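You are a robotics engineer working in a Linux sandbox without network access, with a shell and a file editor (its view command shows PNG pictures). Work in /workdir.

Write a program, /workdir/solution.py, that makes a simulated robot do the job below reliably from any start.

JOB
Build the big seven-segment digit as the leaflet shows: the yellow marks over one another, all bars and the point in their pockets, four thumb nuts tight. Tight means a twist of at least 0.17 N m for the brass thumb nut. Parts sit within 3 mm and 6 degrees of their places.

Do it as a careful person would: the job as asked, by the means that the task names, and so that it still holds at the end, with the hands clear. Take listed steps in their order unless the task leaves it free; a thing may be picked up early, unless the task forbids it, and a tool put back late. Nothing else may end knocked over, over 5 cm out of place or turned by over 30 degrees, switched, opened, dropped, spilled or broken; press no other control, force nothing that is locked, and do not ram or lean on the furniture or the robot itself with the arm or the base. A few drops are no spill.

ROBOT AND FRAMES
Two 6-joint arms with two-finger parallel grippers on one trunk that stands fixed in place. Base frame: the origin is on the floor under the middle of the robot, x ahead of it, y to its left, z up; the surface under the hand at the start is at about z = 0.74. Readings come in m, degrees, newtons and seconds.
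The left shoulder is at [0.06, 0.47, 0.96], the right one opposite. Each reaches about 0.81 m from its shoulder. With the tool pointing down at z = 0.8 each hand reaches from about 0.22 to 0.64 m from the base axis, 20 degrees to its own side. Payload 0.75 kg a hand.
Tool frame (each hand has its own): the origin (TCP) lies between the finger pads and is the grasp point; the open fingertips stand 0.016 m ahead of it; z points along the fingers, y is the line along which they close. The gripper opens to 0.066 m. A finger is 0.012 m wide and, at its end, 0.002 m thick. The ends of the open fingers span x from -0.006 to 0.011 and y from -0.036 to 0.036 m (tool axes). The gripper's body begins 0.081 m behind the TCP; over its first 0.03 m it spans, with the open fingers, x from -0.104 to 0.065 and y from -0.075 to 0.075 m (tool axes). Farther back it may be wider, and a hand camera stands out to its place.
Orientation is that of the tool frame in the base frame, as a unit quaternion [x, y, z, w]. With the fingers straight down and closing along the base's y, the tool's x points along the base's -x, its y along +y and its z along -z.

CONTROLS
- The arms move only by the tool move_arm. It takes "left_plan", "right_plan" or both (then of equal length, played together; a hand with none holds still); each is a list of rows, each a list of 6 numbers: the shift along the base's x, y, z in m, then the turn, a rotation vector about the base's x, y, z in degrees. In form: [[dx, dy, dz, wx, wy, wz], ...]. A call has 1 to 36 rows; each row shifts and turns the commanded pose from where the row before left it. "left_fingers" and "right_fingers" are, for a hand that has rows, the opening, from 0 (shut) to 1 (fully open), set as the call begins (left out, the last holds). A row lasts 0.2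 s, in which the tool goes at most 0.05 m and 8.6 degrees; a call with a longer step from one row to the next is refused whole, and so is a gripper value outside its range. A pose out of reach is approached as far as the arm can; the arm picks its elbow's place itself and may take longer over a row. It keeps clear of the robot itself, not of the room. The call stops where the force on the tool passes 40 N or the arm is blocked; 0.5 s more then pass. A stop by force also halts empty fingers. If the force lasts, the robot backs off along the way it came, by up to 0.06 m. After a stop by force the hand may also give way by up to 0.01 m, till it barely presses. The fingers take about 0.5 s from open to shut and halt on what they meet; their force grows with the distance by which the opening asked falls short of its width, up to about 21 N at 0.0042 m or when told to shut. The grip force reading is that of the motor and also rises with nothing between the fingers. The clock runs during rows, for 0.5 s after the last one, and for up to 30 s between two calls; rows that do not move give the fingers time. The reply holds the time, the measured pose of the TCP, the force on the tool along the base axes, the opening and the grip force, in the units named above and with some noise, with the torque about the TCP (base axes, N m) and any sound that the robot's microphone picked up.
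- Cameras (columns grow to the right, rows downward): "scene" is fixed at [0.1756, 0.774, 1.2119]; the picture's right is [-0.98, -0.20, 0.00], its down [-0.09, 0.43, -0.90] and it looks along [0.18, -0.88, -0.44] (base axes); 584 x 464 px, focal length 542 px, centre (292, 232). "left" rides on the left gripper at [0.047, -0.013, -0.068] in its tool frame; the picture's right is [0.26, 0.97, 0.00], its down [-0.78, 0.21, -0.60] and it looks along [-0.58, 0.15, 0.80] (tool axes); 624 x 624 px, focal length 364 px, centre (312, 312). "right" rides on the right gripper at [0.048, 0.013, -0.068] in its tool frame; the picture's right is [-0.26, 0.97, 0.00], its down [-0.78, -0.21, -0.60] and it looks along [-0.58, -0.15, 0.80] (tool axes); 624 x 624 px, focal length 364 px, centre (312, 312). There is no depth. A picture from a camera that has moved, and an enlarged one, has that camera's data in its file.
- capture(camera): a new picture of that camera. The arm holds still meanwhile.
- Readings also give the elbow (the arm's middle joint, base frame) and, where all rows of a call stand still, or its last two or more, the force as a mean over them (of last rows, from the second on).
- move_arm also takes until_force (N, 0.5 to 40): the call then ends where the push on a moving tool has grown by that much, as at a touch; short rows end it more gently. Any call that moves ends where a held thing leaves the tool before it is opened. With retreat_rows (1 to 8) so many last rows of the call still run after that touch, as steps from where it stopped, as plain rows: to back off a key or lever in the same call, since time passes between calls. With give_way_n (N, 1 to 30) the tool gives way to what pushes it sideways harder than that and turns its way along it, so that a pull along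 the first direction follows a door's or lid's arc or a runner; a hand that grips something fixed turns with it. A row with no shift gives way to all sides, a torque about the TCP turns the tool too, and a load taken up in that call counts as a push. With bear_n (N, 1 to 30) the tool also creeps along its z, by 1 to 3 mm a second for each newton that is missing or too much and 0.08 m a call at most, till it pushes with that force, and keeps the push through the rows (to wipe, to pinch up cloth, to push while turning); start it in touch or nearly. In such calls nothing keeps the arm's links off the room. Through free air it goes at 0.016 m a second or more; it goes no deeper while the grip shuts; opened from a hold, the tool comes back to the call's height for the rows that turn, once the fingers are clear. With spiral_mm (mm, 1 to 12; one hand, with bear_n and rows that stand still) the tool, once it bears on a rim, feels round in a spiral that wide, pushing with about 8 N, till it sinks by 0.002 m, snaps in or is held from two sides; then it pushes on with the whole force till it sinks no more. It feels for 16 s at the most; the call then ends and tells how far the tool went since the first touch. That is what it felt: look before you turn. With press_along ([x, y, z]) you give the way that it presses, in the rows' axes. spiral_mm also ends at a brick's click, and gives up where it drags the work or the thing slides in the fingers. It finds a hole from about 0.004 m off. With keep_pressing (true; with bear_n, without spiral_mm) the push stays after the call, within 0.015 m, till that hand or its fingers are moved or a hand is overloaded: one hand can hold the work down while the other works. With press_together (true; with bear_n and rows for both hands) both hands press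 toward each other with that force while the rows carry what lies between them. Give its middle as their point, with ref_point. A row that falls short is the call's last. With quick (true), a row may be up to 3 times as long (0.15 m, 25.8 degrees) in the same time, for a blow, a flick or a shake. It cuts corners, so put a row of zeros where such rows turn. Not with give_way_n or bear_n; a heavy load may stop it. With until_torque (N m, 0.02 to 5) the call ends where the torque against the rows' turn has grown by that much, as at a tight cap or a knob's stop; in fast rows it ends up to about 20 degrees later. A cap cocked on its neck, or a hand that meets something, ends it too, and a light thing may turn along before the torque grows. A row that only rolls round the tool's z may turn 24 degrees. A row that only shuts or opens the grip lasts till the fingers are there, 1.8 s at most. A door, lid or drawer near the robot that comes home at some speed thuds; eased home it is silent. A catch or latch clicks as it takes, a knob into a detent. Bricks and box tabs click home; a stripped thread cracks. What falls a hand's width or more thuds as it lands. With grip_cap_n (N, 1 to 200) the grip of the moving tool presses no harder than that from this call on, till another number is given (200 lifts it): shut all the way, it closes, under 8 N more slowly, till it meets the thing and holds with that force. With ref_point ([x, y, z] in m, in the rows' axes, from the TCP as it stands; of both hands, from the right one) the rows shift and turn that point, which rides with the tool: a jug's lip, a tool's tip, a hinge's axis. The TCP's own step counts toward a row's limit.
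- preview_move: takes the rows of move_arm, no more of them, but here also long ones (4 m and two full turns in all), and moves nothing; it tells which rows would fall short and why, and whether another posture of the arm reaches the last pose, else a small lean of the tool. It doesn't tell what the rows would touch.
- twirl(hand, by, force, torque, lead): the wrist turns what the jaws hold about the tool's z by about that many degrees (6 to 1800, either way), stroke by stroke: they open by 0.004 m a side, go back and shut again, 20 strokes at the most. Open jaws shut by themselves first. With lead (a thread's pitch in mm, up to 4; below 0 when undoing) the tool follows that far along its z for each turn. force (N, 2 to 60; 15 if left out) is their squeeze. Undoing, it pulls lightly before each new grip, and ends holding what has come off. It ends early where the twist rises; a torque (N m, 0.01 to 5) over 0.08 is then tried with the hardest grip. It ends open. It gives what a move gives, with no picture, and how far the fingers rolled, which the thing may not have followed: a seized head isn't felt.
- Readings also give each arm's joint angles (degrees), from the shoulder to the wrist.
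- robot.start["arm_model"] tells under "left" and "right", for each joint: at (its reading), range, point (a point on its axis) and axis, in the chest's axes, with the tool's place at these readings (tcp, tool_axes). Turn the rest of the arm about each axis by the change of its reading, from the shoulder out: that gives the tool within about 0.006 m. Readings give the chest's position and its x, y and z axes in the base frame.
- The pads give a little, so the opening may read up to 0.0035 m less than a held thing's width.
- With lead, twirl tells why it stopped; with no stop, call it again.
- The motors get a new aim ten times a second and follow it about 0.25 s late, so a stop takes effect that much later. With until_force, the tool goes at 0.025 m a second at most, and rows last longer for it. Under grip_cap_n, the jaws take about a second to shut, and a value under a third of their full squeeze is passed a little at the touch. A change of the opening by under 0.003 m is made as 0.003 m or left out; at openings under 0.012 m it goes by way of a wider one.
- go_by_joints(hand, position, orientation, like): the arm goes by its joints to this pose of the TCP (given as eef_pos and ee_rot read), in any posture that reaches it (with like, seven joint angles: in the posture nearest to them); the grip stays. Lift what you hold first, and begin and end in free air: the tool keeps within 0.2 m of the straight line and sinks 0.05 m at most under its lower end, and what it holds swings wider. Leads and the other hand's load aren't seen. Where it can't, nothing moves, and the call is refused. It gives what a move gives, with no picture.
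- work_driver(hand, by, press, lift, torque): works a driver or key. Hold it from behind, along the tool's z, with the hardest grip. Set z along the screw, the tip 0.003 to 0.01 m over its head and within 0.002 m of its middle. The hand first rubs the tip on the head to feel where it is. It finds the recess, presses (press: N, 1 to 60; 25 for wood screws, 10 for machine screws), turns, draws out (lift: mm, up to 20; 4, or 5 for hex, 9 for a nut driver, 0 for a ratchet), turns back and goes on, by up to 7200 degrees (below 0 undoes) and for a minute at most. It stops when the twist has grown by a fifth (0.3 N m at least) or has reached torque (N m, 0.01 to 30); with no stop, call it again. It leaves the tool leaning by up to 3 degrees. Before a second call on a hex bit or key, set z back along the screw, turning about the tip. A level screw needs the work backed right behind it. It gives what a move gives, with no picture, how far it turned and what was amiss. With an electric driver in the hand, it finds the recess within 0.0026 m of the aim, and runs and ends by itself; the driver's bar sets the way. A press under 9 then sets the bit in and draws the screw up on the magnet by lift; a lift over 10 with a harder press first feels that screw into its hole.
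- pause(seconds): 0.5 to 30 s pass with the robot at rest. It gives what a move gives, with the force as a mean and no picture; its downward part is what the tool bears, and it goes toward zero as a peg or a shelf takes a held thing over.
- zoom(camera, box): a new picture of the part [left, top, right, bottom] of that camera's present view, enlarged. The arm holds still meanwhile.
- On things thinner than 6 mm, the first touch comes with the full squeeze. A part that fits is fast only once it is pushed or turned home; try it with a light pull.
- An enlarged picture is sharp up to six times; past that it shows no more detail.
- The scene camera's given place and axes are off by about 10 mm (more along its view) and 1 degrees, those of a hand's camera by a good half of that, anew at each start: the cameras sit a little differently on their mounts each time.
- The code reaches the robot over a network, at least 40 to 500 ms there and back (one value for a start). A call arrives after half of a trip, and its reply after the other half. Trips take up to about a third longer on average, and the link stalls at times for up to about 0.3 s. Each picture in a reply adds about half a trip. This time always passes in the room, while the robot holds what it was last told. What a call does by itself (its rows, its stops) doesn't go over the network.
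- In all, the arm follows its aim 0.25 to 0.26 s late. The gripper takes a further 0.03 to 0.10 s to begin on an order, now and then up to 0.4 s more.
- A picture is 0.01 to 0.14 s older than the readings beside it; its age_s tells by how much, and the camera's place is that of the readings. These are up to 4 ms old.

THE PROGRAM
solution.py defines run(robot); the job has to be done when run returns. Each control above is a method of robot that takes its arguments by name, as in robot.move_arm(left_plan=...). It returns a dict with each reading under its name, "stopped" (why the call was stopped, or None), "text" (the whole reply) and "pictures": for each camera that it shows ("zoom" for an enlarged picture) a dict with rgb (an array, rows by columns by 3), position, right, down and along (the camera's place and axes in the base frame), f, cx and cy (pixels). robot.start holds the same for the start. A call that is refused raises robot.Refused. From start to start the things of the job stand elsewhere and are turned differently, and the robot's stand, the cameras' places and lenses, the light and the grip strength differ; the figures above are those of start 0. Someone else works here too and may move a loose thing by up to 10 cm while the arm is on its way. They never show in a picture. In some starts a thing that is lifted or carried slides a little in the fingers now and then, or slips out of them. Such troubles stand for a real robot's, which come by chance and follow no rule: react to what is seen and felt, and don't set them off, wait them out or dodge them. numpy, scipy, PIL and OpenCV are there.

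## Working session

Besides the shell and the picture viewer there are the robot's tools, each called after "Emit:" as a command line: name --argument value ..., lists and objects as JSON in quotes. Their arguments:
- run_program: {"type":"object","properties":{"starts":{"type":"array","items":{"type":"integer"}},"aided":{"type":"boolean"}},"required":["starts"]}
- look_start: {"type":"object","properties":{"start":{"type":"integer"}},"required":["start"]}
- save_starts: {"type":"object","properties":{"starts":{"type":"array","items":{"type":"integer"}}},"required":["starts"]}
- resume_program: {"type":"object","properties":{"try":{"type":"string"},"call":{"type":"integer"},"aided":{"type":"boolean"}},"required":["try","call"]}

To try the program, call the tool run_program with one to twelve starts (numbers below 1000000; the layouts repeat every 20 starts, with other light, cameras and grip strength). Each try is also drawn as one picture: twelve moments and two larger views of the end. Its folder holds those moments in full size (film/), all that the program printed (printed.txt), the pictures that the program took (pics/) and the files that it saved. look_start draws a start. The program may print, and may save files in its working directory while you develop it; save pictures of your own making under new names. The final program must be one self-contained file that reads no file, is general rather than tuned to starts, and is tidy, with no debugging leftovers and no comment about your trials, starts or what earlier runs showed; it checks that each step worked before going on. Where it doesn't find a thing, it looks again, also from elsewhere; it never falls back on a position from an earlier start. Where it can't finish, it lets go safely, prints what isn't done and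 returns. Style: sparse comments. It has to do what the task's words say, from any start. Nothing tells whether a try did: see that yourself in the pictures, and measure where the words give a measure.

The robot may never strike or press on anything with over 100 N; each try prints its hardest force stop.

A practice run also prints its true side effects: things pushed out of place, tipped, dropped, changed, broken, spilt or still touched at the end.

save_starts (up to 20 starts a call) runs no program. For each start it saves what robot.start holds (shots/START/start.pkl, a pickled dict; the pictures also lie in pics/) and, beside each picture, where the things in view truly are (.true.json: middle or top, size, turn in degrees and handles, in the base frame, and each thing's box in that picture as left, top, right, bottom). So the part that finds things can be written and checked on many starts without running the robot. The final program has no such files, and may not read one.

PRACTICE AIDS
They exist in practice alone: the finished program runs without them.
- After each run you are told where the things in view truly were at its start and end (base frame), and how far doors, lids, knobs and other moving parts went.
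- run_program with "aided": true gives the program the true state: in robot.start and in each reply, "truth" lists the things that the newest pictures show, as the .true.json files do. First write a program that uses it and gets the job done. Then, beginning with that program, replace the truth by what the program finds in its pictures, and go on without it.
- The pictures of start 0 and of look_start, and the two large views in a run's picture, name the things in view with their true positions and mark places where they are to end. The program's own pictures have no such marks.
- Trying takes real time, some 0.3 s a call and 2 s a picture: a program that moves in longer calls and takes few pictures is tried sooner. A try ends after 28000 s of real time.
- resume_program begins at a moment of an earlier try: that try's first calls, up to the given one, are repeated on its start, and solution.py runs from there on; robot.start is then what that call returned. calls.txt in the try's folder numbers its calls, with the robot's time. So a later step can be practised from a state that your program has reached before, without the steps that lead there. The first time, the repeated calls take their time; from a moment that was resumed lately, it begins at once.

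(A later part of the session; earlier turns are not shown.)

```bash
cd /workdir && cat src/j_plan.py src/n_job.py src/z_run.py
```

```text
HOVER = 0.05
PINCH_POINT = EZ * 9 * MM
AROUND = range(0, 360, 30)
# Per shape: the point between the pads, the headings along which they close, the width, and a surcharge.
GRIPS = {
    SPACER: [((0, 0, 10), AROUND, 15, 0)],
    NUT: [((0, 0, 9.5), AROUND, 24.1, 0)],
    POINT: [((0, 0, 16.5), AROUND, 14, 0)],
    BAR: [((0, 0, 16.5), (90, 270), 14, 0), ((9, 0, 16.5), (90, 270), 14, 1), ((-9, 0, 16.5), (90, 270), 14, 1),
          ((0, 0, 16), (0, 180), 52, 5)],
    BOARD: [((CHIP_X, 0, 9), (0, 180), 14, 0), ((CHIP_X, 0, 9), (90, 270), 26, 5)],
    REFLECTOR: [((0, 0, 5.5), (0, 180), 22, 0)],
}


@functools.lru_cache(None)
def grasps(shape):
    """All tool poses on a shape, in its frame, with their widths and surcharges."""
    rows = [(frame(np.array(point) * MM, pointing(heading - 90, pitch)) @ frame(EZ * 2.5 * MM - FINGERTIP), width * MM, extra)
            for point, headings, width, extra in GRIPS[shape] for heading in headings for pitch in np.arange(-180, 180, 7.5)]
    return tuple(np.array(column) for column in zip(*rows))


def strain(hand, poses, rise=HOVER):
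    """How awkward these tool poses are for a hand; infinite where it cannot come down to them."""
    cost = np.full(poses.shape[:-2], np.inf)
    steep = poses[..., 2, 2] < -0.59
    q, above = hand.solve(poses[steep]), hand.solve(moved(poses[steep], EZ * rise))
    edge = np.degrees(np.minimum(np.minimum(q, above) - LOWEST, HIGHEST - np.maximum(q, above)))
    tilt = np.degrees(np.arccos(np.clip(-poses[steep][:, 2, 2], -1, 1)))
    total = (tilt / 32) ** 2 + (np.clip(1 - edge / (10, 10, 26, 20, 12, 15), 0, 1) ** 2).sum(1) * 3
    cost[steep] = np.where(edge.min(1) > 3, total, np.inf)
    return cost


class Plan:
    def __init__(self, cost, hand, grasp, width, goal):
        self.cost, self.hand, self.grasp, self.width, self.goal, self.final = cost, hand, grasp, width, goal, False


class Crowding:
    """Tells how hemmed in the hand is at a pose, opened from a width; infinite where it would touch something."""

    def __init__(self, world, *but):
        self.gauge = functools.lru_cache(None)(lambda width: world.gauge(Outline(min(width + 0.011, FULL_OPENING)), *but))
        self.known = {}

    def __call__(self, pose, width):
        key = (pose.round(4) + 0.0).tobytes(), width
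            room = self.gauge(width)(moved(pose, EZ * 2.5 * MM))
            self.known[key] = ramp(room, 5 * MM, 2.5 * MM) + 20 * ramp(room, 2.5 * MM, 0) if room > 0.5 * MM else np.inf


def plan_carry(hands, world, thing, goals, surcharges, rise, whim):
    """The easiest way for one hand to take a thing to one of the goals without touching anything else, or None.

    A whim above zero shuffles the options, so that a way that has failed is not tried over and over.
    """
    poses, widths, extras = grasps(thing.shape)
    holders = [hand for hand in hands if hand.held is thing]
    if holders:
        hands, poses, widths, extras = holders, inv(holders[0].grip)[None], [holders[0].width + MM], 0
    chance, options = np.random.default_rng(whim), []
    surcharges = surcharges + min(whim, 4) * chance.random(len(goals))
    for number, hand in enumerate(hands):
        pick = (np.zeros(1) if holders else strain(hand, thing.pose @ poses)) + extras + min(whim, 4) * chance.random(len(poses))
        usable = np.flatnonzero(np.isfinite(pick))
        total = pick[usable] + strain(hand, goals[:, None] @ poses[usable], rise) + surcharges[:, None]
        goal, grasp = np.nonzero(np.isfinite(total))
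        options.append(np.c_[total[goal, grasp], np.full(len(goal), number), usable[grasp], goal])
    options = np.concatenate(options)
    at_start, at_goal, best = Crowding(world), Crowding(world, thing), None
    for cost, *indices in options[np.argsort(options[:, 0])[:30000]]:
        if (best and cost >= best.cost) or len(at_start.known) + len(at_goal.known) > 900:
            break
        number, grasp, goal = map(int, indices)
        cost += 0 if holders else at_start(thing.pose @ poses[grasp], widths[grasp])
        cost += at_goal(goals[goal] @ poses[grasp], widths[grasp]) if np.isfinite(cost) else 0
        if cost < (best.cost if best else np.inf):
            best = Plan(cost, hands[number], poses[grasp], widths[grasp], goals[goal])
    return best


def effort(hands, world, thing, starts, goals, surcharges, rise):
    """For each start, the least strain of carrying a thing on to a goal; a bar's first two goals are in its pocket."""
    poses, widths, extras = grasps(thing.shape)
    least, tools, crowding = np.full(len(starts), np.inf), goals[:, None] @ poses, Crowding(world, thing)
    for hand in hands:
        costs = strain(hand, tools, rise) + surcharges[:, None]
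        for goal, grasp in np.argwhere(np.isfinite(costs[:2])) if thing.shape is BAR else ():
            costs[goal, grasp] += crowding(tools[goal, grasp], widths[grasp])
        place = costs.min(0) + extras
        usable = np.isfinite(place)
        if usable.any():
            least = np.minimum(least, (strain(hand, starts[:, None] @ poses[usable]) + place[usable]).min(1))
    return least


def turned(pose, yaws):
    return np.array([pose @ frame(rotation=turn(EZ, yaw)) for yaw in yaws])


def variants(shape, pose):
    """The poses in which a shape looks the same as in this one."""
    if shape in PLATES:
        return pose[None]
    poses = turned(pose, (0, 180) if shape is BAR else range(0, 360, 15))
    return np.r_[poses, poses @ frame(EZ * shape.height, turn(EY, 180))] if shape is SPACER else poses


def plate_places(world, plate):
    """Where a plate can be put down: around its place in the kit, with a surcharge for going off it."""
    side, cloud = 1 if plate.shape is BOARD else -1, world.cloud(plate)
    places, surcharges = [], []
    for x, y, yaw in itertools.product((0, -13, -26, 13), (0, -13, -24), (0, -7, 7)):
        place = world.base @ frame(np.array([x, (155 + y) * side, 8 * (side > 0)]) * MM, turn(EZ, yaw))
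        hindrance = (np.abs(apply(inv(place), cloud))[:, :2] < PLATE_HALF + 4 * MM).all(1).any()
        places += list(turned(place, (0, 180)))
        surcharges += [math.hypot(x, y, 2 * yaw) / 25 + 80 * hindrance] * 2
    return np.array(places), np.array(surcharges)


def free_spots(world, thing):
    """Level, free spots on the tray or on a plate that lies firmly, and their surcharges."""
    grid = [(x, y) for x in (-108, -40, 0, 40, 108) for y in (*range(92, 360, 40), *range(-92, -300, -40))]
    spots = [(spot, 0) for spot in apply(world.base, raised(np.array(grid), 0))]
    for plate in world.all(BASE, BOARD):
        if tilt_of(plate.pose) < 1.5 and (plate.seat is None or world.topmost.shape is BASE):
            tops = apply(plate.pose, raised(np.array([(28, 0), (0, 42), (0, -42), (-50, 42), (-50, -42)]), plate.shape.top / MM))
            spots += [(spot, 0.5 if plate.shape is BOARD else 4) for spot in tops]
    others = np.r_[world.cloud(thing), apply(world.base, RAILS)]
    footprint = raised(circle(0, 0, thing.shape.radius / MM + 3, 12), 0)
    return [(spot, extra + 6 * world.failures_near(spot, 0.03) + norm(spot - thing.middle)) for spot, extra in spots
            if np.abs(world.floor(spot + footprint) - spot[2]).max() < 2 * MM
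            and np.linalg.norm((others[others[:, 2] > spot[2] + 0.003] - spot)[:, :2], axis=1).min() > thing.shape.radius + 0.01]


def part_places(world, thing, grip):
    """Where a small part can be put down: upright and, if need be, on its side and on its head."""
    shape, spots = thing.shape, free_spots(world, thing)
    tilt = tilt_of(thing.pose) if grip is None else angle(grip[:3, 2], -EZ)
    level = np.cross(thing.pose[2, :3], EZ) if grip is None else grip[1, :3]
    roll = 0 if shape is BAR else max(AROUND, key=lambda yaw: level @ turn(EZ, yaw)[:, 0])
    stages = [[np.eye(3), turn(EX, 180)] if shape is SPACER else [np.eye(3)],
              [turn(EX, side) @ turn(EZ, -roll) for side in (90, -90)], [turn(EX, 180)]]
    for rotations in stages[:1 + (tilt > 25) + (tilt > 120 and shape is not SPACER)] if spots else ():
        places = [resting(shape, turn(EZ, yaw) @ rotation, spot, spot[2])
                  for spot, _ in spots for rotation in rotations for yaw in AROUND]
        yield np.array(places), np.repeat([extra for _, extra in spots], len(places) // len(spots))


def plan_relay(hands, world, thing, goal, rise, whim):
    """A way to a place where the thing can be gripped anew, and from which its goal is easier to reach."""
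    goals, grip = variants(thing.shape, goal), next((hand.grip for hand in hands if hand.held is thing), None)
    places, costs, extras, worth = np.zeros((0, 4, 4)), [], [], np.zeros(len(goals))
    for stage, surcharges in [plate_places(world, thing)] if thing.shape in PLATES else part_places(world, thing, grip):
        aims = goals, worth
        onward = 2.5 + surcharges + np.minimum(effort(hands, world, thing, stage, *aims, rise), 100)
        best = np.argsort(onward)[:96]
        goals, worth = np.r_[goals, stage[best]], np.r_[worth, onward[best]]
        places, costs, extras = np.r_[places, stage], np.r_[costs, onward], np.r_[extras, 2.5 + surcharges]
    checked = []
    while len(places) and len(checked) < 10:
        plan = plan_carry(hands, world, thing, places, costs, HOVER, whim)
        if not plan:
            break
        there, later = Thing(thing.shape, plan.goal), World()
        later.things = [there] + [other for other in world.things if other is not thing]
        onward = plan_carry(hands, later, there, *aims, rise, 0)
        unlike = np.abs(places - plan.goal)
        chosen = unlike.sum((1, 2)).argmin()
        hitch = max(extras[chosen] + (onward.cost if onward else 90) - costs[chosen], 0)
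        plan.cost += hitch
        checked.append(plan)
        if hitch < 1:
            break
        turned_alike = unlike[:, :3, :3].max((1, 2)) < (0.1 if thing.shape in PLATES else 0.6)
        costs[turned_alike & (unlike[:, :3, 3].max(1) < 0.008)] += hitch
    return min(checked, key=lambda plan: plan.cost, default=None)


def plan_next(hands, world, thing, goal, rise, whim):
    """The next leg of a thing's way to its goal, or None; `final` tells whether it ends there."""
    goals = variants(thing.shape, goal)
    direct = plan_carry(hands, world, thing, goals, np.zeros(len(goals)), rise, whim)
    if direct:
        direct.final = True
    relay = None if direct and direct.cost < 3.5 else plan_relay(hands, world, thing, goal, rise, whim)
    if relay:
        relay.cost += 3 * max(world.set_downs - 1, 0)
    return min((plan for plan in (direct, relay) if plan and plan.cost < 80), key=lambda plan: plan.cost, default=None)


def turning_poses(centre, pitch, yaws):
    """Tool poses that pinch a point and swing around the vertical through it."""
    return np.array([frame(centre, pointing(yaw, pitch)) @ frame(-PINCH_POINT) for yaw in yaws])


class Strokes:
    """A hand's clockwise sweep around a nut, from the first to the last heading; short strokes end around the finish."""

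    def __init__(self, hand, pitch, first, last, finish):
        self.hand, self.pitch, self.first, self.last, self.finish = hand, pitch, first, last, finish
        self.play = np.array([PLAY, PLAY])
        lowest = max(min(finish - 15, first - 60), last)
        self.endings = np.linspace(lowest, min(lowest + 30, first - 30), 3)

    def next(self, free, firm, shifts):
        """The first and last heading of a stroke, with so many degrees to go that are sure to be free."""
        if free > 60:
            end, span = self.last, free
        elif firm or free < -150 or abs(self.pitch) > 25:
            end, span = self.endings[shifts % 3], 30
        else:
            end, span = self.finish, 60
        return end + (min(span, self.first - end) + 0.1) // 15 * 15, end


def plan_strokes(hands, world, nut, centre, opening, whim):
    room, chance, best = world.gauge(Outline(opening), nut), np.random.default_rng(whim), (np.inf, None)
    for hand, pitch in itertools.product(hands, np.arange(-52.5, 53, 7.5)):
        x, y, _ = centre - hand.shoulder
        outward, sweep = math.degrees(math.atan2(y, x)), 150 if pitch == 0 else 60
        yaws = outward + np.arange(sweep, -sweep - 1, -7.5)
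        poses = turning_poses(centre, pitch, yaws)
        strains = strain(hand, poses, 0.035)
        free = [np.isfinite(cost) and room(pose) > 2 * MM for cost, pose in zip(strains, poses)]
        for usable, run in itertools.groupby(range(len(yaws)), free.__getitem__):
            run = list(run)
            if usable and len(run) > 4:
                finish = min(yaws[run[4:]], key=lambda yaw: abs(yaw - outward + 7))
                cost = 60 / (len(run) - 1) + strains[run].mean() + abs(finish - outward) / 15 + min(whim, 3) * chance.random()
                if cost < best[0]:
                    best = cost, Strokes(hand, pitch, yaws[run[0]], yaws[run[-1]], finish)
    return best[1]


class Place:
    def __init__(self, shape, x, y, z, yaw=0):
        self.shape, self.seat = shape, frame(np.array([x, y, z]) * MM, turn(EZ, yaw))


# The leaflet's steps; within a step the far places come first, while there is most room for a leaning hand.
STEPS = [
    ('the four spacers', [Place(SPACER, x, y, 12) for x, y, _ in STUDS / MM]),
    ('the lamp board', [Place(BOARD, 0, 0, 32)]),
    ('the reflector', [Place(REFLECTOR, 0, 0, 34.4)]),
    ('the cross bars', [Place(BAR, x, y, 34.4, 90) for x, y in CROSS_BARS]),
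    ('the upright bars and the point', [Place(BAR, x, y, 34.4) for x, y in UPRIGHT_BARS] + [Place(POINT, *POINT_PLACE, 34.4)]),
    ('the four tight nuts', [Place(NUT, x, y, THREAD_TOP / MM) for x, y, _ in STUDS / MM]),
]
PATIENCE = 14
MISHAPS = (Trouble, ValueError, IndexError, cv2.error)


class Inspector(Tightener):
    """Keeps track of which places are filled."""

    def occupant(self, place):
        return next((thing for thing in self.world.all(place.shape)
                     if thing.seat is not None and norm(thing.seat[:2, 3] - place.seat[:2, 3]) < 0.008), None)

    def done(self, place):
        thing = self.occupant(place)
        return thing is not None and (thing.shape is not NUT or thing.tight)

    def missing(self, shape):
        return sum(place.shape is shape and not self.occupant(place) for _, places in STEPS for place in places)

    def things_at(self, place):
        spot = apply(self.world.base, place.seat[:3, 3])
        reach = np.inf if place.shape in PLATES else 0.012
        return [thing for thing in self.world.all(place.shape) if norm((thing.middle - spot)[:2]) < reach]

    def seat_shown(self, place, picture):
        """The seat on which a picture shows a part in this place, or None, and how well the part's edges were found."""
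        shape, world = place.shape, self.world
        seats = [seat for drop in (0, 3, 6) for seat in turned(moved(place.seat, -EZ * drop * MM), (0, 10, 20))]
        spread, others = (0.8, 0.8, 2.5, 2, 2, 8 if shape is NUT else 1), world.solids(*self.things_at(place))
        fit = max((Fit(shape, [picture], world.base @ seat, spread, FINE, others, glow=1 if shape.paint == RED else 0.1)
                   for seat in (seats if shape is NUT else seats[:1])), key=lambda fit: fit.support)
        off = gap(inv(world.base) @ fit.pose, place.seat)
        print(f'sits s{fit.support:.2f} n{fit.matches:.0f}', E6(off), end=' ')  #dbg
        seen = fit.support > 0.57 and fit.matches > 15 and norm(off[:2]) < 3 * MM
        tilt, height = (2, 3.2 * MM) if shape in PLATES else (7, 4.5 * MM if shape.paint == RED else np.inf)
        level = tilt_of(fit.pose) < tilt and abs(off[2]) < height
        return moved(place.seat, EZ * off[2] * (shape is NUT)) if seen and level else None, fit

    def trace_base(self, place, picture):
        """A plate that lies level at its seat's height is on the studs, and so shows where the base beneath it is."""
        pose = self.plate_in(picture, place.shape)
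        if pose is not None:
            off = gap(inv(self.world.base) @ pose, place.seat)
            print('trace', E6(off), end=' ')  #dbg
            if norm(off[:2]) < 0.03 and abs(off[2]) < 2.5 * MM and tilt_of(pose) < 1.5 and abs(off[5]) < np.radians(12):
                self.world.put_base(levelled(pose @ inv(place.seat), TRAY))

    def audit(self, place, picture=None):
        """Finds out whether a place is filled, from this picture or from close by, and notes it."""
        world, large = self.world, place.shape in PLATES
        seat, fit = self.seat_shown(place, picture) if picture else (None, None)
        middle, eye = apply(world.base @ place.seat, place.shape.middle), None
        for _ in range(2):
            picture = seat is None and self.look(middle, 0.26 if large else 0.16, unlike=eye)
            if picture:
                if large:
                    self.trace_base(place, picture)
                else:
                    self.check_base(picture)
                (seat, fit), eye = self.seat_shown(place, picture), picture.eye
                if 0 < fit.support < 0.35 and fit.matches > 30 * fit.support:
                    break
        thing = self.occupant(place)
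        if seat is None:
            world.forget(thing)
        elif thing is None:
            world.forget(*self.things_at(place))
            thing = Thing(place.shape, world.base @ seat)
            thing.seat = seat
            thing.turned = turning_done(thing)
            world.things.append(thing)
        return seat is not None

    def review(self, places):
        """Looks over these places once more; any that turns out empty is open again."""
        picture = self.look(self.world.topmost.middle, 0.22)
        if picture:
            self.check_base(picture)
        for place in places:
            self.audit(place, picture)


class Builder(Inspector):
    """Works through the leaflet, and takes a new look whenever something has gone wrong."""

    def __init__(self, robot):
        super().__init__(robot)
        self.setbacks, self.busy_at = 0, None

    def plan(self, thing, place, planner=plan_next):
        return planner(self.hands, self.world, thing, self.world.base @ place.seat, hover_of(thing.shape) + 0.008, self.setbacks)

    def choose(self, place):
        """The loose part that is easiest to bring to a place."""
        world, best = self.world, (np.inf, None)

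        def remoteness(thing):
            return norm(thing.middle - apply(world.base, place.seat[:3, 3])) + 0.3 * world.failures_near(thing.middle, 0.015)
        for thing in sorted(world.loose(place.shape), key=remoteness):
            plan = self.plan(thing, place)
            best = min(best, (plan.cost + 10 * remoteness(thing) if plan else np.inf, thing), key=lambda entry: entry[0])
            if plan and plan.cost < 3.5:
                break
        if not best[1] and not world.loose(place.shape):
            raise Trouble('no ' + place.shape.name + ' is to be found')
        return best[1] or min(world.loose(place.shape), key=remoteness)

    def fetch(self, place):
        """Picks up a part for this place; gives the plan for it."""
        world = self.world
        if not world.loose(place.shape):
            self.search(place.shape, world.base[:3, 3] if self.busy_at is None else self.busy_at, 1, 44)
        thing = self.choose(place)
        self.busy_at = thing.middle
        thing, picture = self.examine(thing)
        hides_base = place.shape in PLATES and norm((thing.middle - world.base[:3, 3])[:2]) < 0.07
        plan = (hides_base and self.plan(thing, place, plan_relay)) or self.plan(thing, place)
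        if not plan:
            world.forget(thing)
            raise Trouble('the ' + place.shape.name + ' cannot be brought to its place')
        print(f'\n{place.shape.name}', (place.seat[:2, 3] * 1e3).round().tolist(), f'c{len(LOG) + BASECALL[0]}', plan.hand.side, 'final' if plan.final else 'relay', f'{plan.cost:.1f} tilt {tilt_of(thing.pose):.0f} {180 - tilt_of(thing.pose @ plan.grasp):.0f},{180 - tilt_of(plan.goal @ plan.grasp):.0f}', end=' ')  #dbg
        if plan.final and place.shape in PLATES:
            hand = self.use(plan.hand)
            hand.open_wide()
            hand.travel(hand.solve(moved(plan.goal @ plan.grasp, EZ * hover_of(place.shape))))
            if not self.check_base(hand.snap()):
                self.relocate_base()
            plan.goal = world.base @ place.seat
        self.pick(thing, plan, picture)
        return plan

    def put_aside(self, hand, place):
        plan = self.setbacks % 3 and self.plan(hand.held, place, plan_relay)
        if plan:
            self.deliver(plan)
        else:
            self.put_back(hand)

    def advance(self, place):
        """One leg of the work on a place."""
        holders = [hand for hand in self.hands if hand.held]
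        if holders:
            self.put_aside(holders[0], place)
            self.relocate_base()
        elif self.occupant(place):
            self.tighten(self.occupant(place), self.setbacks)
        else:
            plan = self.fetch(place)
            self.deliver(plan)
            if plan.final and not self.audit(place, plan.hand.snap()):
                self.busy_at = plan.goal[:3, 3]
                raise Trouble('the ' + place.shape.name + ' does not sit in its place')

    def withdraw(self, hand):
        """Gets a hand out of whatever it was doing, straight upward."""
        if hand.held and hand.width < 0.006:
            self.world.forget(hand.held)
            hand.held, self.busy_at = None, hand.pose[:3, 3] * (1, 1, 0) + EZ * TRAY
        with contextlib.suppress(Trouble):
            if hand.shut and not hand.held and hand.width > 0.006:
                hand.fingers(hand.width + 0.012)
        with contextlib.suppress(Trouble):
            hand.lift(TRAY + 0.11 - apply(hand.pose, FINGERTIP)[2])
        if not hand.synced:
            hand.synchronise()

    def recover(self, place):
        for hand in self.hands:
            self.withdraw(hand)
        if place and not any(hand.held for hand in self.hands):
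            if self.relocate_base() or place.shape in PLATES:
                self.audit(place)
            if self.busy_at is not None and not self.occupant(place):
                self.world.failures.append(self.busy_at)
                self.search(place.shape, self.busy_at, self.missing(place.shape), 5)

    def persist(self, action, place=None):
        """Does one thing; tells whether it went well, and if not, gets ready for another try."""
        try:
            action()
            return True
        except MISHAPS as trouble:
            print('\nTROUBLE', str(trouble)[:90], f'c{len(LOG) + BASECALL[0]}', '' if isinstance(trouble, Trouble) else __import__('traceback').format_exc()[-700:])  #dbg
            self.setbacks += 1
            if self.setbacks > PATIENCE:
                raise Trouble(str(trouble)) from trouble
            with contextlib.suppress(*MISHAPS):
                self.recover(place)
            return False

    def fill(self, places):
        for _ in range(12 * len(places) + PATIENCE):
            waiting = [place for place in places if not self.done(place)]
            if not waiting:
                return
            place = waiting[self.setbacks // 4 % len(waiting)]
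            if self.persist(lambda: self.advance(place), place) and self.done(place):
                self.setbacks = 0
        raise Trouble('the work does not get on')

    def build(self):
        while not self.persist(self.prepare):
            pass
        for _, places in STEPS:
            checkpoint(self, f'step{[p for _, p in STEPS].index(places)}')  #dbg
            self.fill(places)
        on_top = [place for _, places in STEPS[3:] for place in places]
        for _ in range(3):
            print('\nreview', f'c{len(LOG) + BASECALL[0]}')  #dbg
            if self.persist(lambda: self.review(on_top), on_top[0]) and all(map(self.done, on_top)):
                return
            self.fill(on_top)

    def finish(self):
        """Leaves both hands empty and clear of the work."""
        for hand in self.hands:
            with contextlib.suppress(*MISHAPS):
                self.withdraw(hand)
                if hand.held:
                    self.put_back(hand)
            with contextlib.suppress(*MISHAPS):
                hand.park()


def run(robot):
    job = Builder(robot)
    try:
        job.build()
    except Trouble as trouble:
        print('Stopped:', trouble)
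    finally:
        job.finish()
    left = [name for name, places in STEPS if not all(map(job.done, places))]
    print('Not done: ' + ', '.join(left) if left else 'The digit is built and its four nuts are tight.')
```

```bash
cd /workdir && cat src/c_shapes.py src/d_outline.py src/e_world.py
```

```text
GOLD, RED, GREEN, PALE, DARK, ANY = range(6)


def box(x0, x1, y0, y1):
    return np.array([(x0, y0), (x1, y0), (x1, y1), (x0, y1)], float)


def oblong(x, y, length, width):
    return box(x - length / 2, x + length / 2, y - width / 2, y + width / 2)


def circle(x, y, radius, sides=32):
    turns = (np.arange(sides) + 0.5) * 2 * np.pi / sides
    return np.c_[x + radius * np.cos(turns), y + radius * np.sin(turns)]


def raised(outline, z):
    return np.c_[outline, np.full(len(outline), z)] * MM


def hull_planes(points):
    planes = ConvexHull(points).equations
    return planes[np.unique(planes.round(6), axis=0, return_index=True)[1]]


def moved_planes(pose, planes):
    normals = planes[:, :3] @ pose[:3, :3].T
    return np.c_[normals, planes[:, 3] - normals @ pose[:3, 3]]


class Shape:
    """A thing's model, given in millimetres: edges to look for, and convex solids that take up room."""

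    def __init__(self, name, paint, step):
        self.name, self.paint, self.step = name, paint, step * MM
        self.solids, self.hulls, self.rows = [], [], []

    def edge(self, start, end, faces, inward, paint, kind):
        count = max(1, round(norm(end - start) / self.step))
        for share in (np.arange(count) + 0.5) / count:
            self.rows.append(np.r_[start + (end - start) * share, unit(end - start), *faces, inward, paint, kind])

    def sides(self, outline, z):
        ring = raised(outline, z)
        return [(a, b, unit(np.cross(b - a, EZ))) for a, b in zip(ring, np.roll(ring, -1, 0))]

    def solid(self, points):
        self.hulls.append(points)
        self.solids.append(hull_planes(points))

    def prism(self, outline, low, high, paint=None, rims=(True, True), creases=False):
        """An upright block. Its edges count on the thing's outline, and the top rim everywhere."""
        paint = self.paint if paint is None else paint
        self.solid(np.r_[raised(outline, low), raised(outline, high)])
        for z, face, wanted in zip((low, high), (-EZ, EZ), rims):
            for a, b, out in self.sides(outline, z) if wanted else ():
                self.edge(a, b, (face, out), -face - out, paint, creases)
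        sides = self.sides(outline, low)
        for (a, _, out), (_, _, before) in zip(sides, sides[-1:] + sides):
            self.edge(a, a + EZ * (high - low) * MM, (before, out), -before - out, paint, 0)

    def patch(self, outline, z, paint, face=EZ):
        """A painted area on a face, or with paint ANY the rim of a hole."""
        for a, b, out in self.sides(outline, z):
            self.edge(a, b, (face, face), -out, paint, 2)

    def finish(self, face=()):
        table = np.array(self.rows)
        self.points, self.tangents, self.face_a, self.face_b, self.inward = np.split(table[:, :15], 5, axis=1)
        self.paints, self.kinds = table[:, 15:].T.astype(int)
        self.corners = np.concatenate(self.hulls)
        self.mark = self.points[self.paints == GOLD].mean(0) if GOLD in self.paints else None
        self.middle = (self.corners.min(0) + self.corners.max(0)) / 2
        self.height = self.corners[:, 2].max()
        self.radius = np.linalg.norm(self.corners - self.middle, axis=1).max()
        cloud = np.concatenate([self.points, *face])
        self.cloud = cloud[np.unique((cloud / self.step / 1.3).round(), axis=0, return_index=True)[1]]
        self.top = self.hulls[0][:, 2].max()
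        return self


STUDS = np.array([(x, y, 0) for x in (92, -92) for y in (48, -48)]) * MM
CROSS_BARS = [(56, 0), (0, 0), (-56, 0)]
UPRIGHT_BARS = [(28, 28), (28, -28), (-28, 28), (-28, -28)]
POINT_PLACE = (-56, -48)
CHIP_X = -34


def plate_face(z, windows=False):
    grid = np.array(list(itertools.product(range(-100, 101, 8), range(-56, 57, 8))))
    return [raised(grid[~(windows & (np.abs(np.abs(grid) - (28, 0)) < 18).all(1))], z)]


def segments(length, width):
    return ([oblong(x, y, width, length) for x, y in CROSS_BARS]
            + [oblong(x, y, length, width) for x, y in UPRIGHT_BARS])


def base_shape():
    shape = Shape('base', PALE, 4)
    shape.prism(oblong(0, 0, 215.2, 123), 2, 11.4, creases=True)
    shape.patch(box(-107, -87.9, -35.1, 35.1), 12.5, GOLD)
    for x, y, _ in STUDS / MM:
        shape.prism(circle(x, y, 2.9, 16), 12, 68, ANY, rims=(False, False))
    return shape.finish(plate_face(12))


def board_shape():
    shape = Shape('lamp board', GREEN, 4)
    shape.prism(oblong(0, 0, 211.8, 123.8), 1, 2.4)
    shape.prism(oblong(CHIP_X, 0, 14, 26), 2.4, 15, DARK)
    shape.patch(box(-103.2, -90.8, -30.2, 30.2), 2.8, GOLD)
    for outline in segments(38.5, 7.1):
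        shape.patch(outline, 2.8, ANY)
    for x, y, _ in STUDS / MM:
        shape.patch(circle(x, y, 3.6, 8), 2.4, ANY)
    return shape.finish(plate_face(2.4))


def reflector_shape():
    shape = Shape('reflector', DARK, 4)
    shape.prism(oblong(0, 0, 211.8, 123.9), 0.5, 10)
    shape.patch(box(-103.2, -90.8, -30.2, 30.2), 10.4, GOLD)
    for outline in segments(38.7, 12.7) + [oblong(x, 0, 34, 34) for x in (-28, 28)]:
        shape.patch(outline, 10, ANY)
    shape.patch(circle(*POINT_PLACE, 5.4, 12), 10, ANY)
    for x, y, _ in STUDS / MM:
        shape.prism(circle(x, y, 9, 16), 10, 20.1, rims=(False, True))
        shape.patch(circle(x, y, 3.5, 8), 20.1, ANY)
    return shape.finish(plate_face(10, windows=True))


def spacer_shape():
    shape = Shape('spacer', PALE, 1.5)
    shape.prism(circle(0, 0, 7.5), 0, 20, creases=True)
    shape.patch(circle(0, 0, 3.35, 20), 20, ANY)
    shape.patch(circle(0, 0, 3.35, 20), 0, ANY, -EZ)
    return shape.finish()


def nut_shape():
    shape = Shape('nut', GOLD, 1.5)
    shape.prism(circle(0, 0, 12.5, 12), 5, 15, creases=True)
    shape.prism(circle(0, 0, 6.5, 20), 0, 5, rims=(True, False))
    shape.patch(circle(0, 0, 3.3, 28), 15, ANY)
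    shape.patch(circle(0, 0, 3.3, 28), 0, ANY, -EZ)
    return shape.finish()


def bar_shape():
    shape = Shape('bar', RED, 2)
    head = np.array([(-26, 0), (-19, -7), (19, -7), (26, 0), (19, 7), (-19, 7)]) * (0.993, 0.98)
    shape.prism(head, 10, 21.8, creases=True)
    shape.prism(oblong(0, 0, 38, 12), 1, 10, rims=(True, False), creases=True)
    return shape.finish()


def point_shape():
    shape = Shape('point', RED, 1.5)
    shape.prism(circle(0, 0, 7), 10, 21.8, creases=True)
    shape.prism(circle(0, 0, 5), 1, 10, rims=(True, False), creases=True)
    return shape.finish()


BASE, BOARD, REFLECTOR = base_shape(), board_shape(), reflector_shape()
SPACER, NUT, BAR, POINT = spacer_shape(), nut_shape(), bar_shape(), point_shape()
PLATES = (BASE, BOARD, REFLECTOR)


def block(x0, x1, y0, y1, z0, z1):
    return np.r_[raised(box(x0, x1, y0, y1), z0), raised(box(x0, x1, y0, y1), z1)]


BLADE = [(-3.5, 0, 16), (7.5, 0, 16), (-3.5, 2, 16), (7.5, 2, 16), (19, 5, -36), (19, 24, -36),
         (-27, 6, -48), (-27, 27, -48), (-27, 7, -60), (-27, 28, -60), (19, 7, -60), (19, 28, -60)]
KNUCKLE = [(x, y, z) for x, z in ((17, -33), (28, -43), (28, -54), (20, -81), (-20, -81), (-20, -33)) for y in (6, 28)]
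HOUSING = [block(-22, 22, -75, 75, -107, -81), block(22, 65, -30, 30, -97, -70),
           block(-104, 30, -25, 25, -142, -98), block(-40, 40, -45, 45, -240, -107)]
FINGERTIP = np.array([2, 0, 16]) * MM


def finger_hulls(opening):
    return [(np.array(part) * MM + EY * opening / 2) * (1, side, 1) for part in (BLADE, KNUCKLE) for side in (1, -1)]


@functools.lru_cache(None)
def finger_solids(opening):
    return [hull_planes(hull) for hull in finger_hulls(opening)]


class Outline:
    """The room that a hand and its load take up, in the tool's frame, with a margin around each piece."""

    def __init__(self, opening, load=()):
        hulls = [*finger_hulls(opening), *HOUSING, *load]
        margins = np.array([0, 0, 3, 3] + [5] * len(HOUSING) + [0] * len(load)) * MM
        solids = [hull_planes(hull) - (0, 0, 0, margin) for hull, margin in zip(hulls, margins)]
        self.planes, self.firsts = np.concatenate(solids), np.cumsum([0] + [len(solid) for solid in solids[:-1]])
        self.corners, self.margins = np.concatenate(hulls), np.repeat(margins, [len(hull) for hull in hulls])

    def distance(self, points):
        return np.maximum.reduceat(points @ self.planes[:, :3].T + self.planes[:, 3], self.firsts, axis=1).min()


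TABLE, TRAY = 0.740, 0.749
TRAY_HALF = np.array([135, 380]) * MM
TRAY_RIM = np.array([a + (b - a) * share for a, b in itertools.pairwise(raised(box(-135, 135, -380, 380), 0)[[0, 1, 2, 3, 0]])
                     for share in np.linspace(0, 1, 120)])
RAILS = raised(np.array([(x, y) for x in (-74, -67, 67, 74) for y in range(110, 201, 5)]), 8)
DECK_X, DECK_Z = 0.192, 0.834
DECK_EDGE = np.linspace((DECK_X, -0.6, DECK_Z), (DECK_X, 0.6, DECK_Z), 120)
PLATE_HALF = np.array([107, 62]) * MM


class Thing:
    def __init__(self, shape, pose):
        self.shape, self.pose, self.seat = shape, pose, None
        self.turned, self.enough, self.closing, self.twist, self.tight = 0, np.inf, 0, 0.0, False

    @property
    def middle(self):
        return apply(self.pose, self.shape.middle)

    @property
    def solids(self):
        return [moved_planes(self.pose, planes) for planes in self.shape.solids]


class World:
    """Where the things lie, as last seen. A thing with a seat is built in, and moves with the base."""

    def __init__(self):
        self.things, self.failures, self.set_downs = [], [], 0

    def all(self, *shapes):
        return [thing for thing in self.things if thing.shape in shapes]

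    def loose(self, *shapes):
        return [thing for thing in self.all(*shapes) if thing.seat is None]

    @property
    def base(self):
        return self.all(BASE)[0].pose

    @property
    def topmost(self):
        """The last plate that was built in."""
        return max((plate for plate in self.all(*PLATES) if plate.seat is not None), key=lambda plate: plate.seat[2, 3])

    def forget(self, *things):
        self.things = [thing for thing in self.things if thing not in things]

    def failures_near(self, point, radius):
        return sum(norm((spot - point)[:2]) < radius for spot in self.failures)

    def put_base(self, pose):
        for thing in self.things:
            if thing.seat is not None:
                thing.pose = pose @ thing.seat

    def floor(self, points, plates=True):
        """The height of the table, tray or plate under these points."""
        local = apply(inv(self.base), points)
        level = np.where((np.abs(local[..., :2]) < TRAY_HALF).all(-1), TRAY, TABLE)
        for plate in self.all(*PLATES) if plates else ():
            local = apply(inv(plate.pose), points)
            top = points[..., 2] - (local[..., 2] - plate.shape.top) / max(plate.pose[2, 2], 0.5)
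            level = np.where((np.abs(local[..., :2]) < PLATE_HALF).all(-1), np.maximum(level, top), level)
        return level

    def solids(self, *but):
        return [solid for thing in self.things if thing not in but for solid in thing.solids]

    def cloud(self, *but):
        return np.concatenate([apply(thing.pose, thing.shape.cloud) for thing in self.things if thing not in but])

    def gauge(self, outline, *but):
        """A function that tells how much room a hand has at a pose: to things, table, leaflet and the robot's deck."""
        cloud, to_base = np.r_[apply(self.base, np.r_[TRAY_RIM, RAILS]), DECK_EDGE, self.cloud(*but)], inv(self.base)

        def room(pose):
            corners = apply(pose, outline.corners)
            x, y, z = apply(to_base, corners).T
            leaflet = np.max([0.137 + 0.37 * z - 0.93 * x, np.abs(y - 0.09) - 0.26, z - 0.28], axis=0)
            neighbours = np.maximum(0.49 - y, z - 0.07)
            deck = np.maximum(corners[:, 0] - DECK_X, corners[:, 2] - DECK_Z) - 0.005
            free = np.min([leaflet, neighbours, deck, corners[:, 2] - self.floor(corners, False)], axis=0) - outline.margins
            near = cloud[((cloud > corners.min(0) - 0.03) & (cloud < corners.max(0) + 0.03)).all(1)]
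            return min(free.min(), outline.distance(apply(inv(pose), near)) if len(near) else 0.03)
        return room
```

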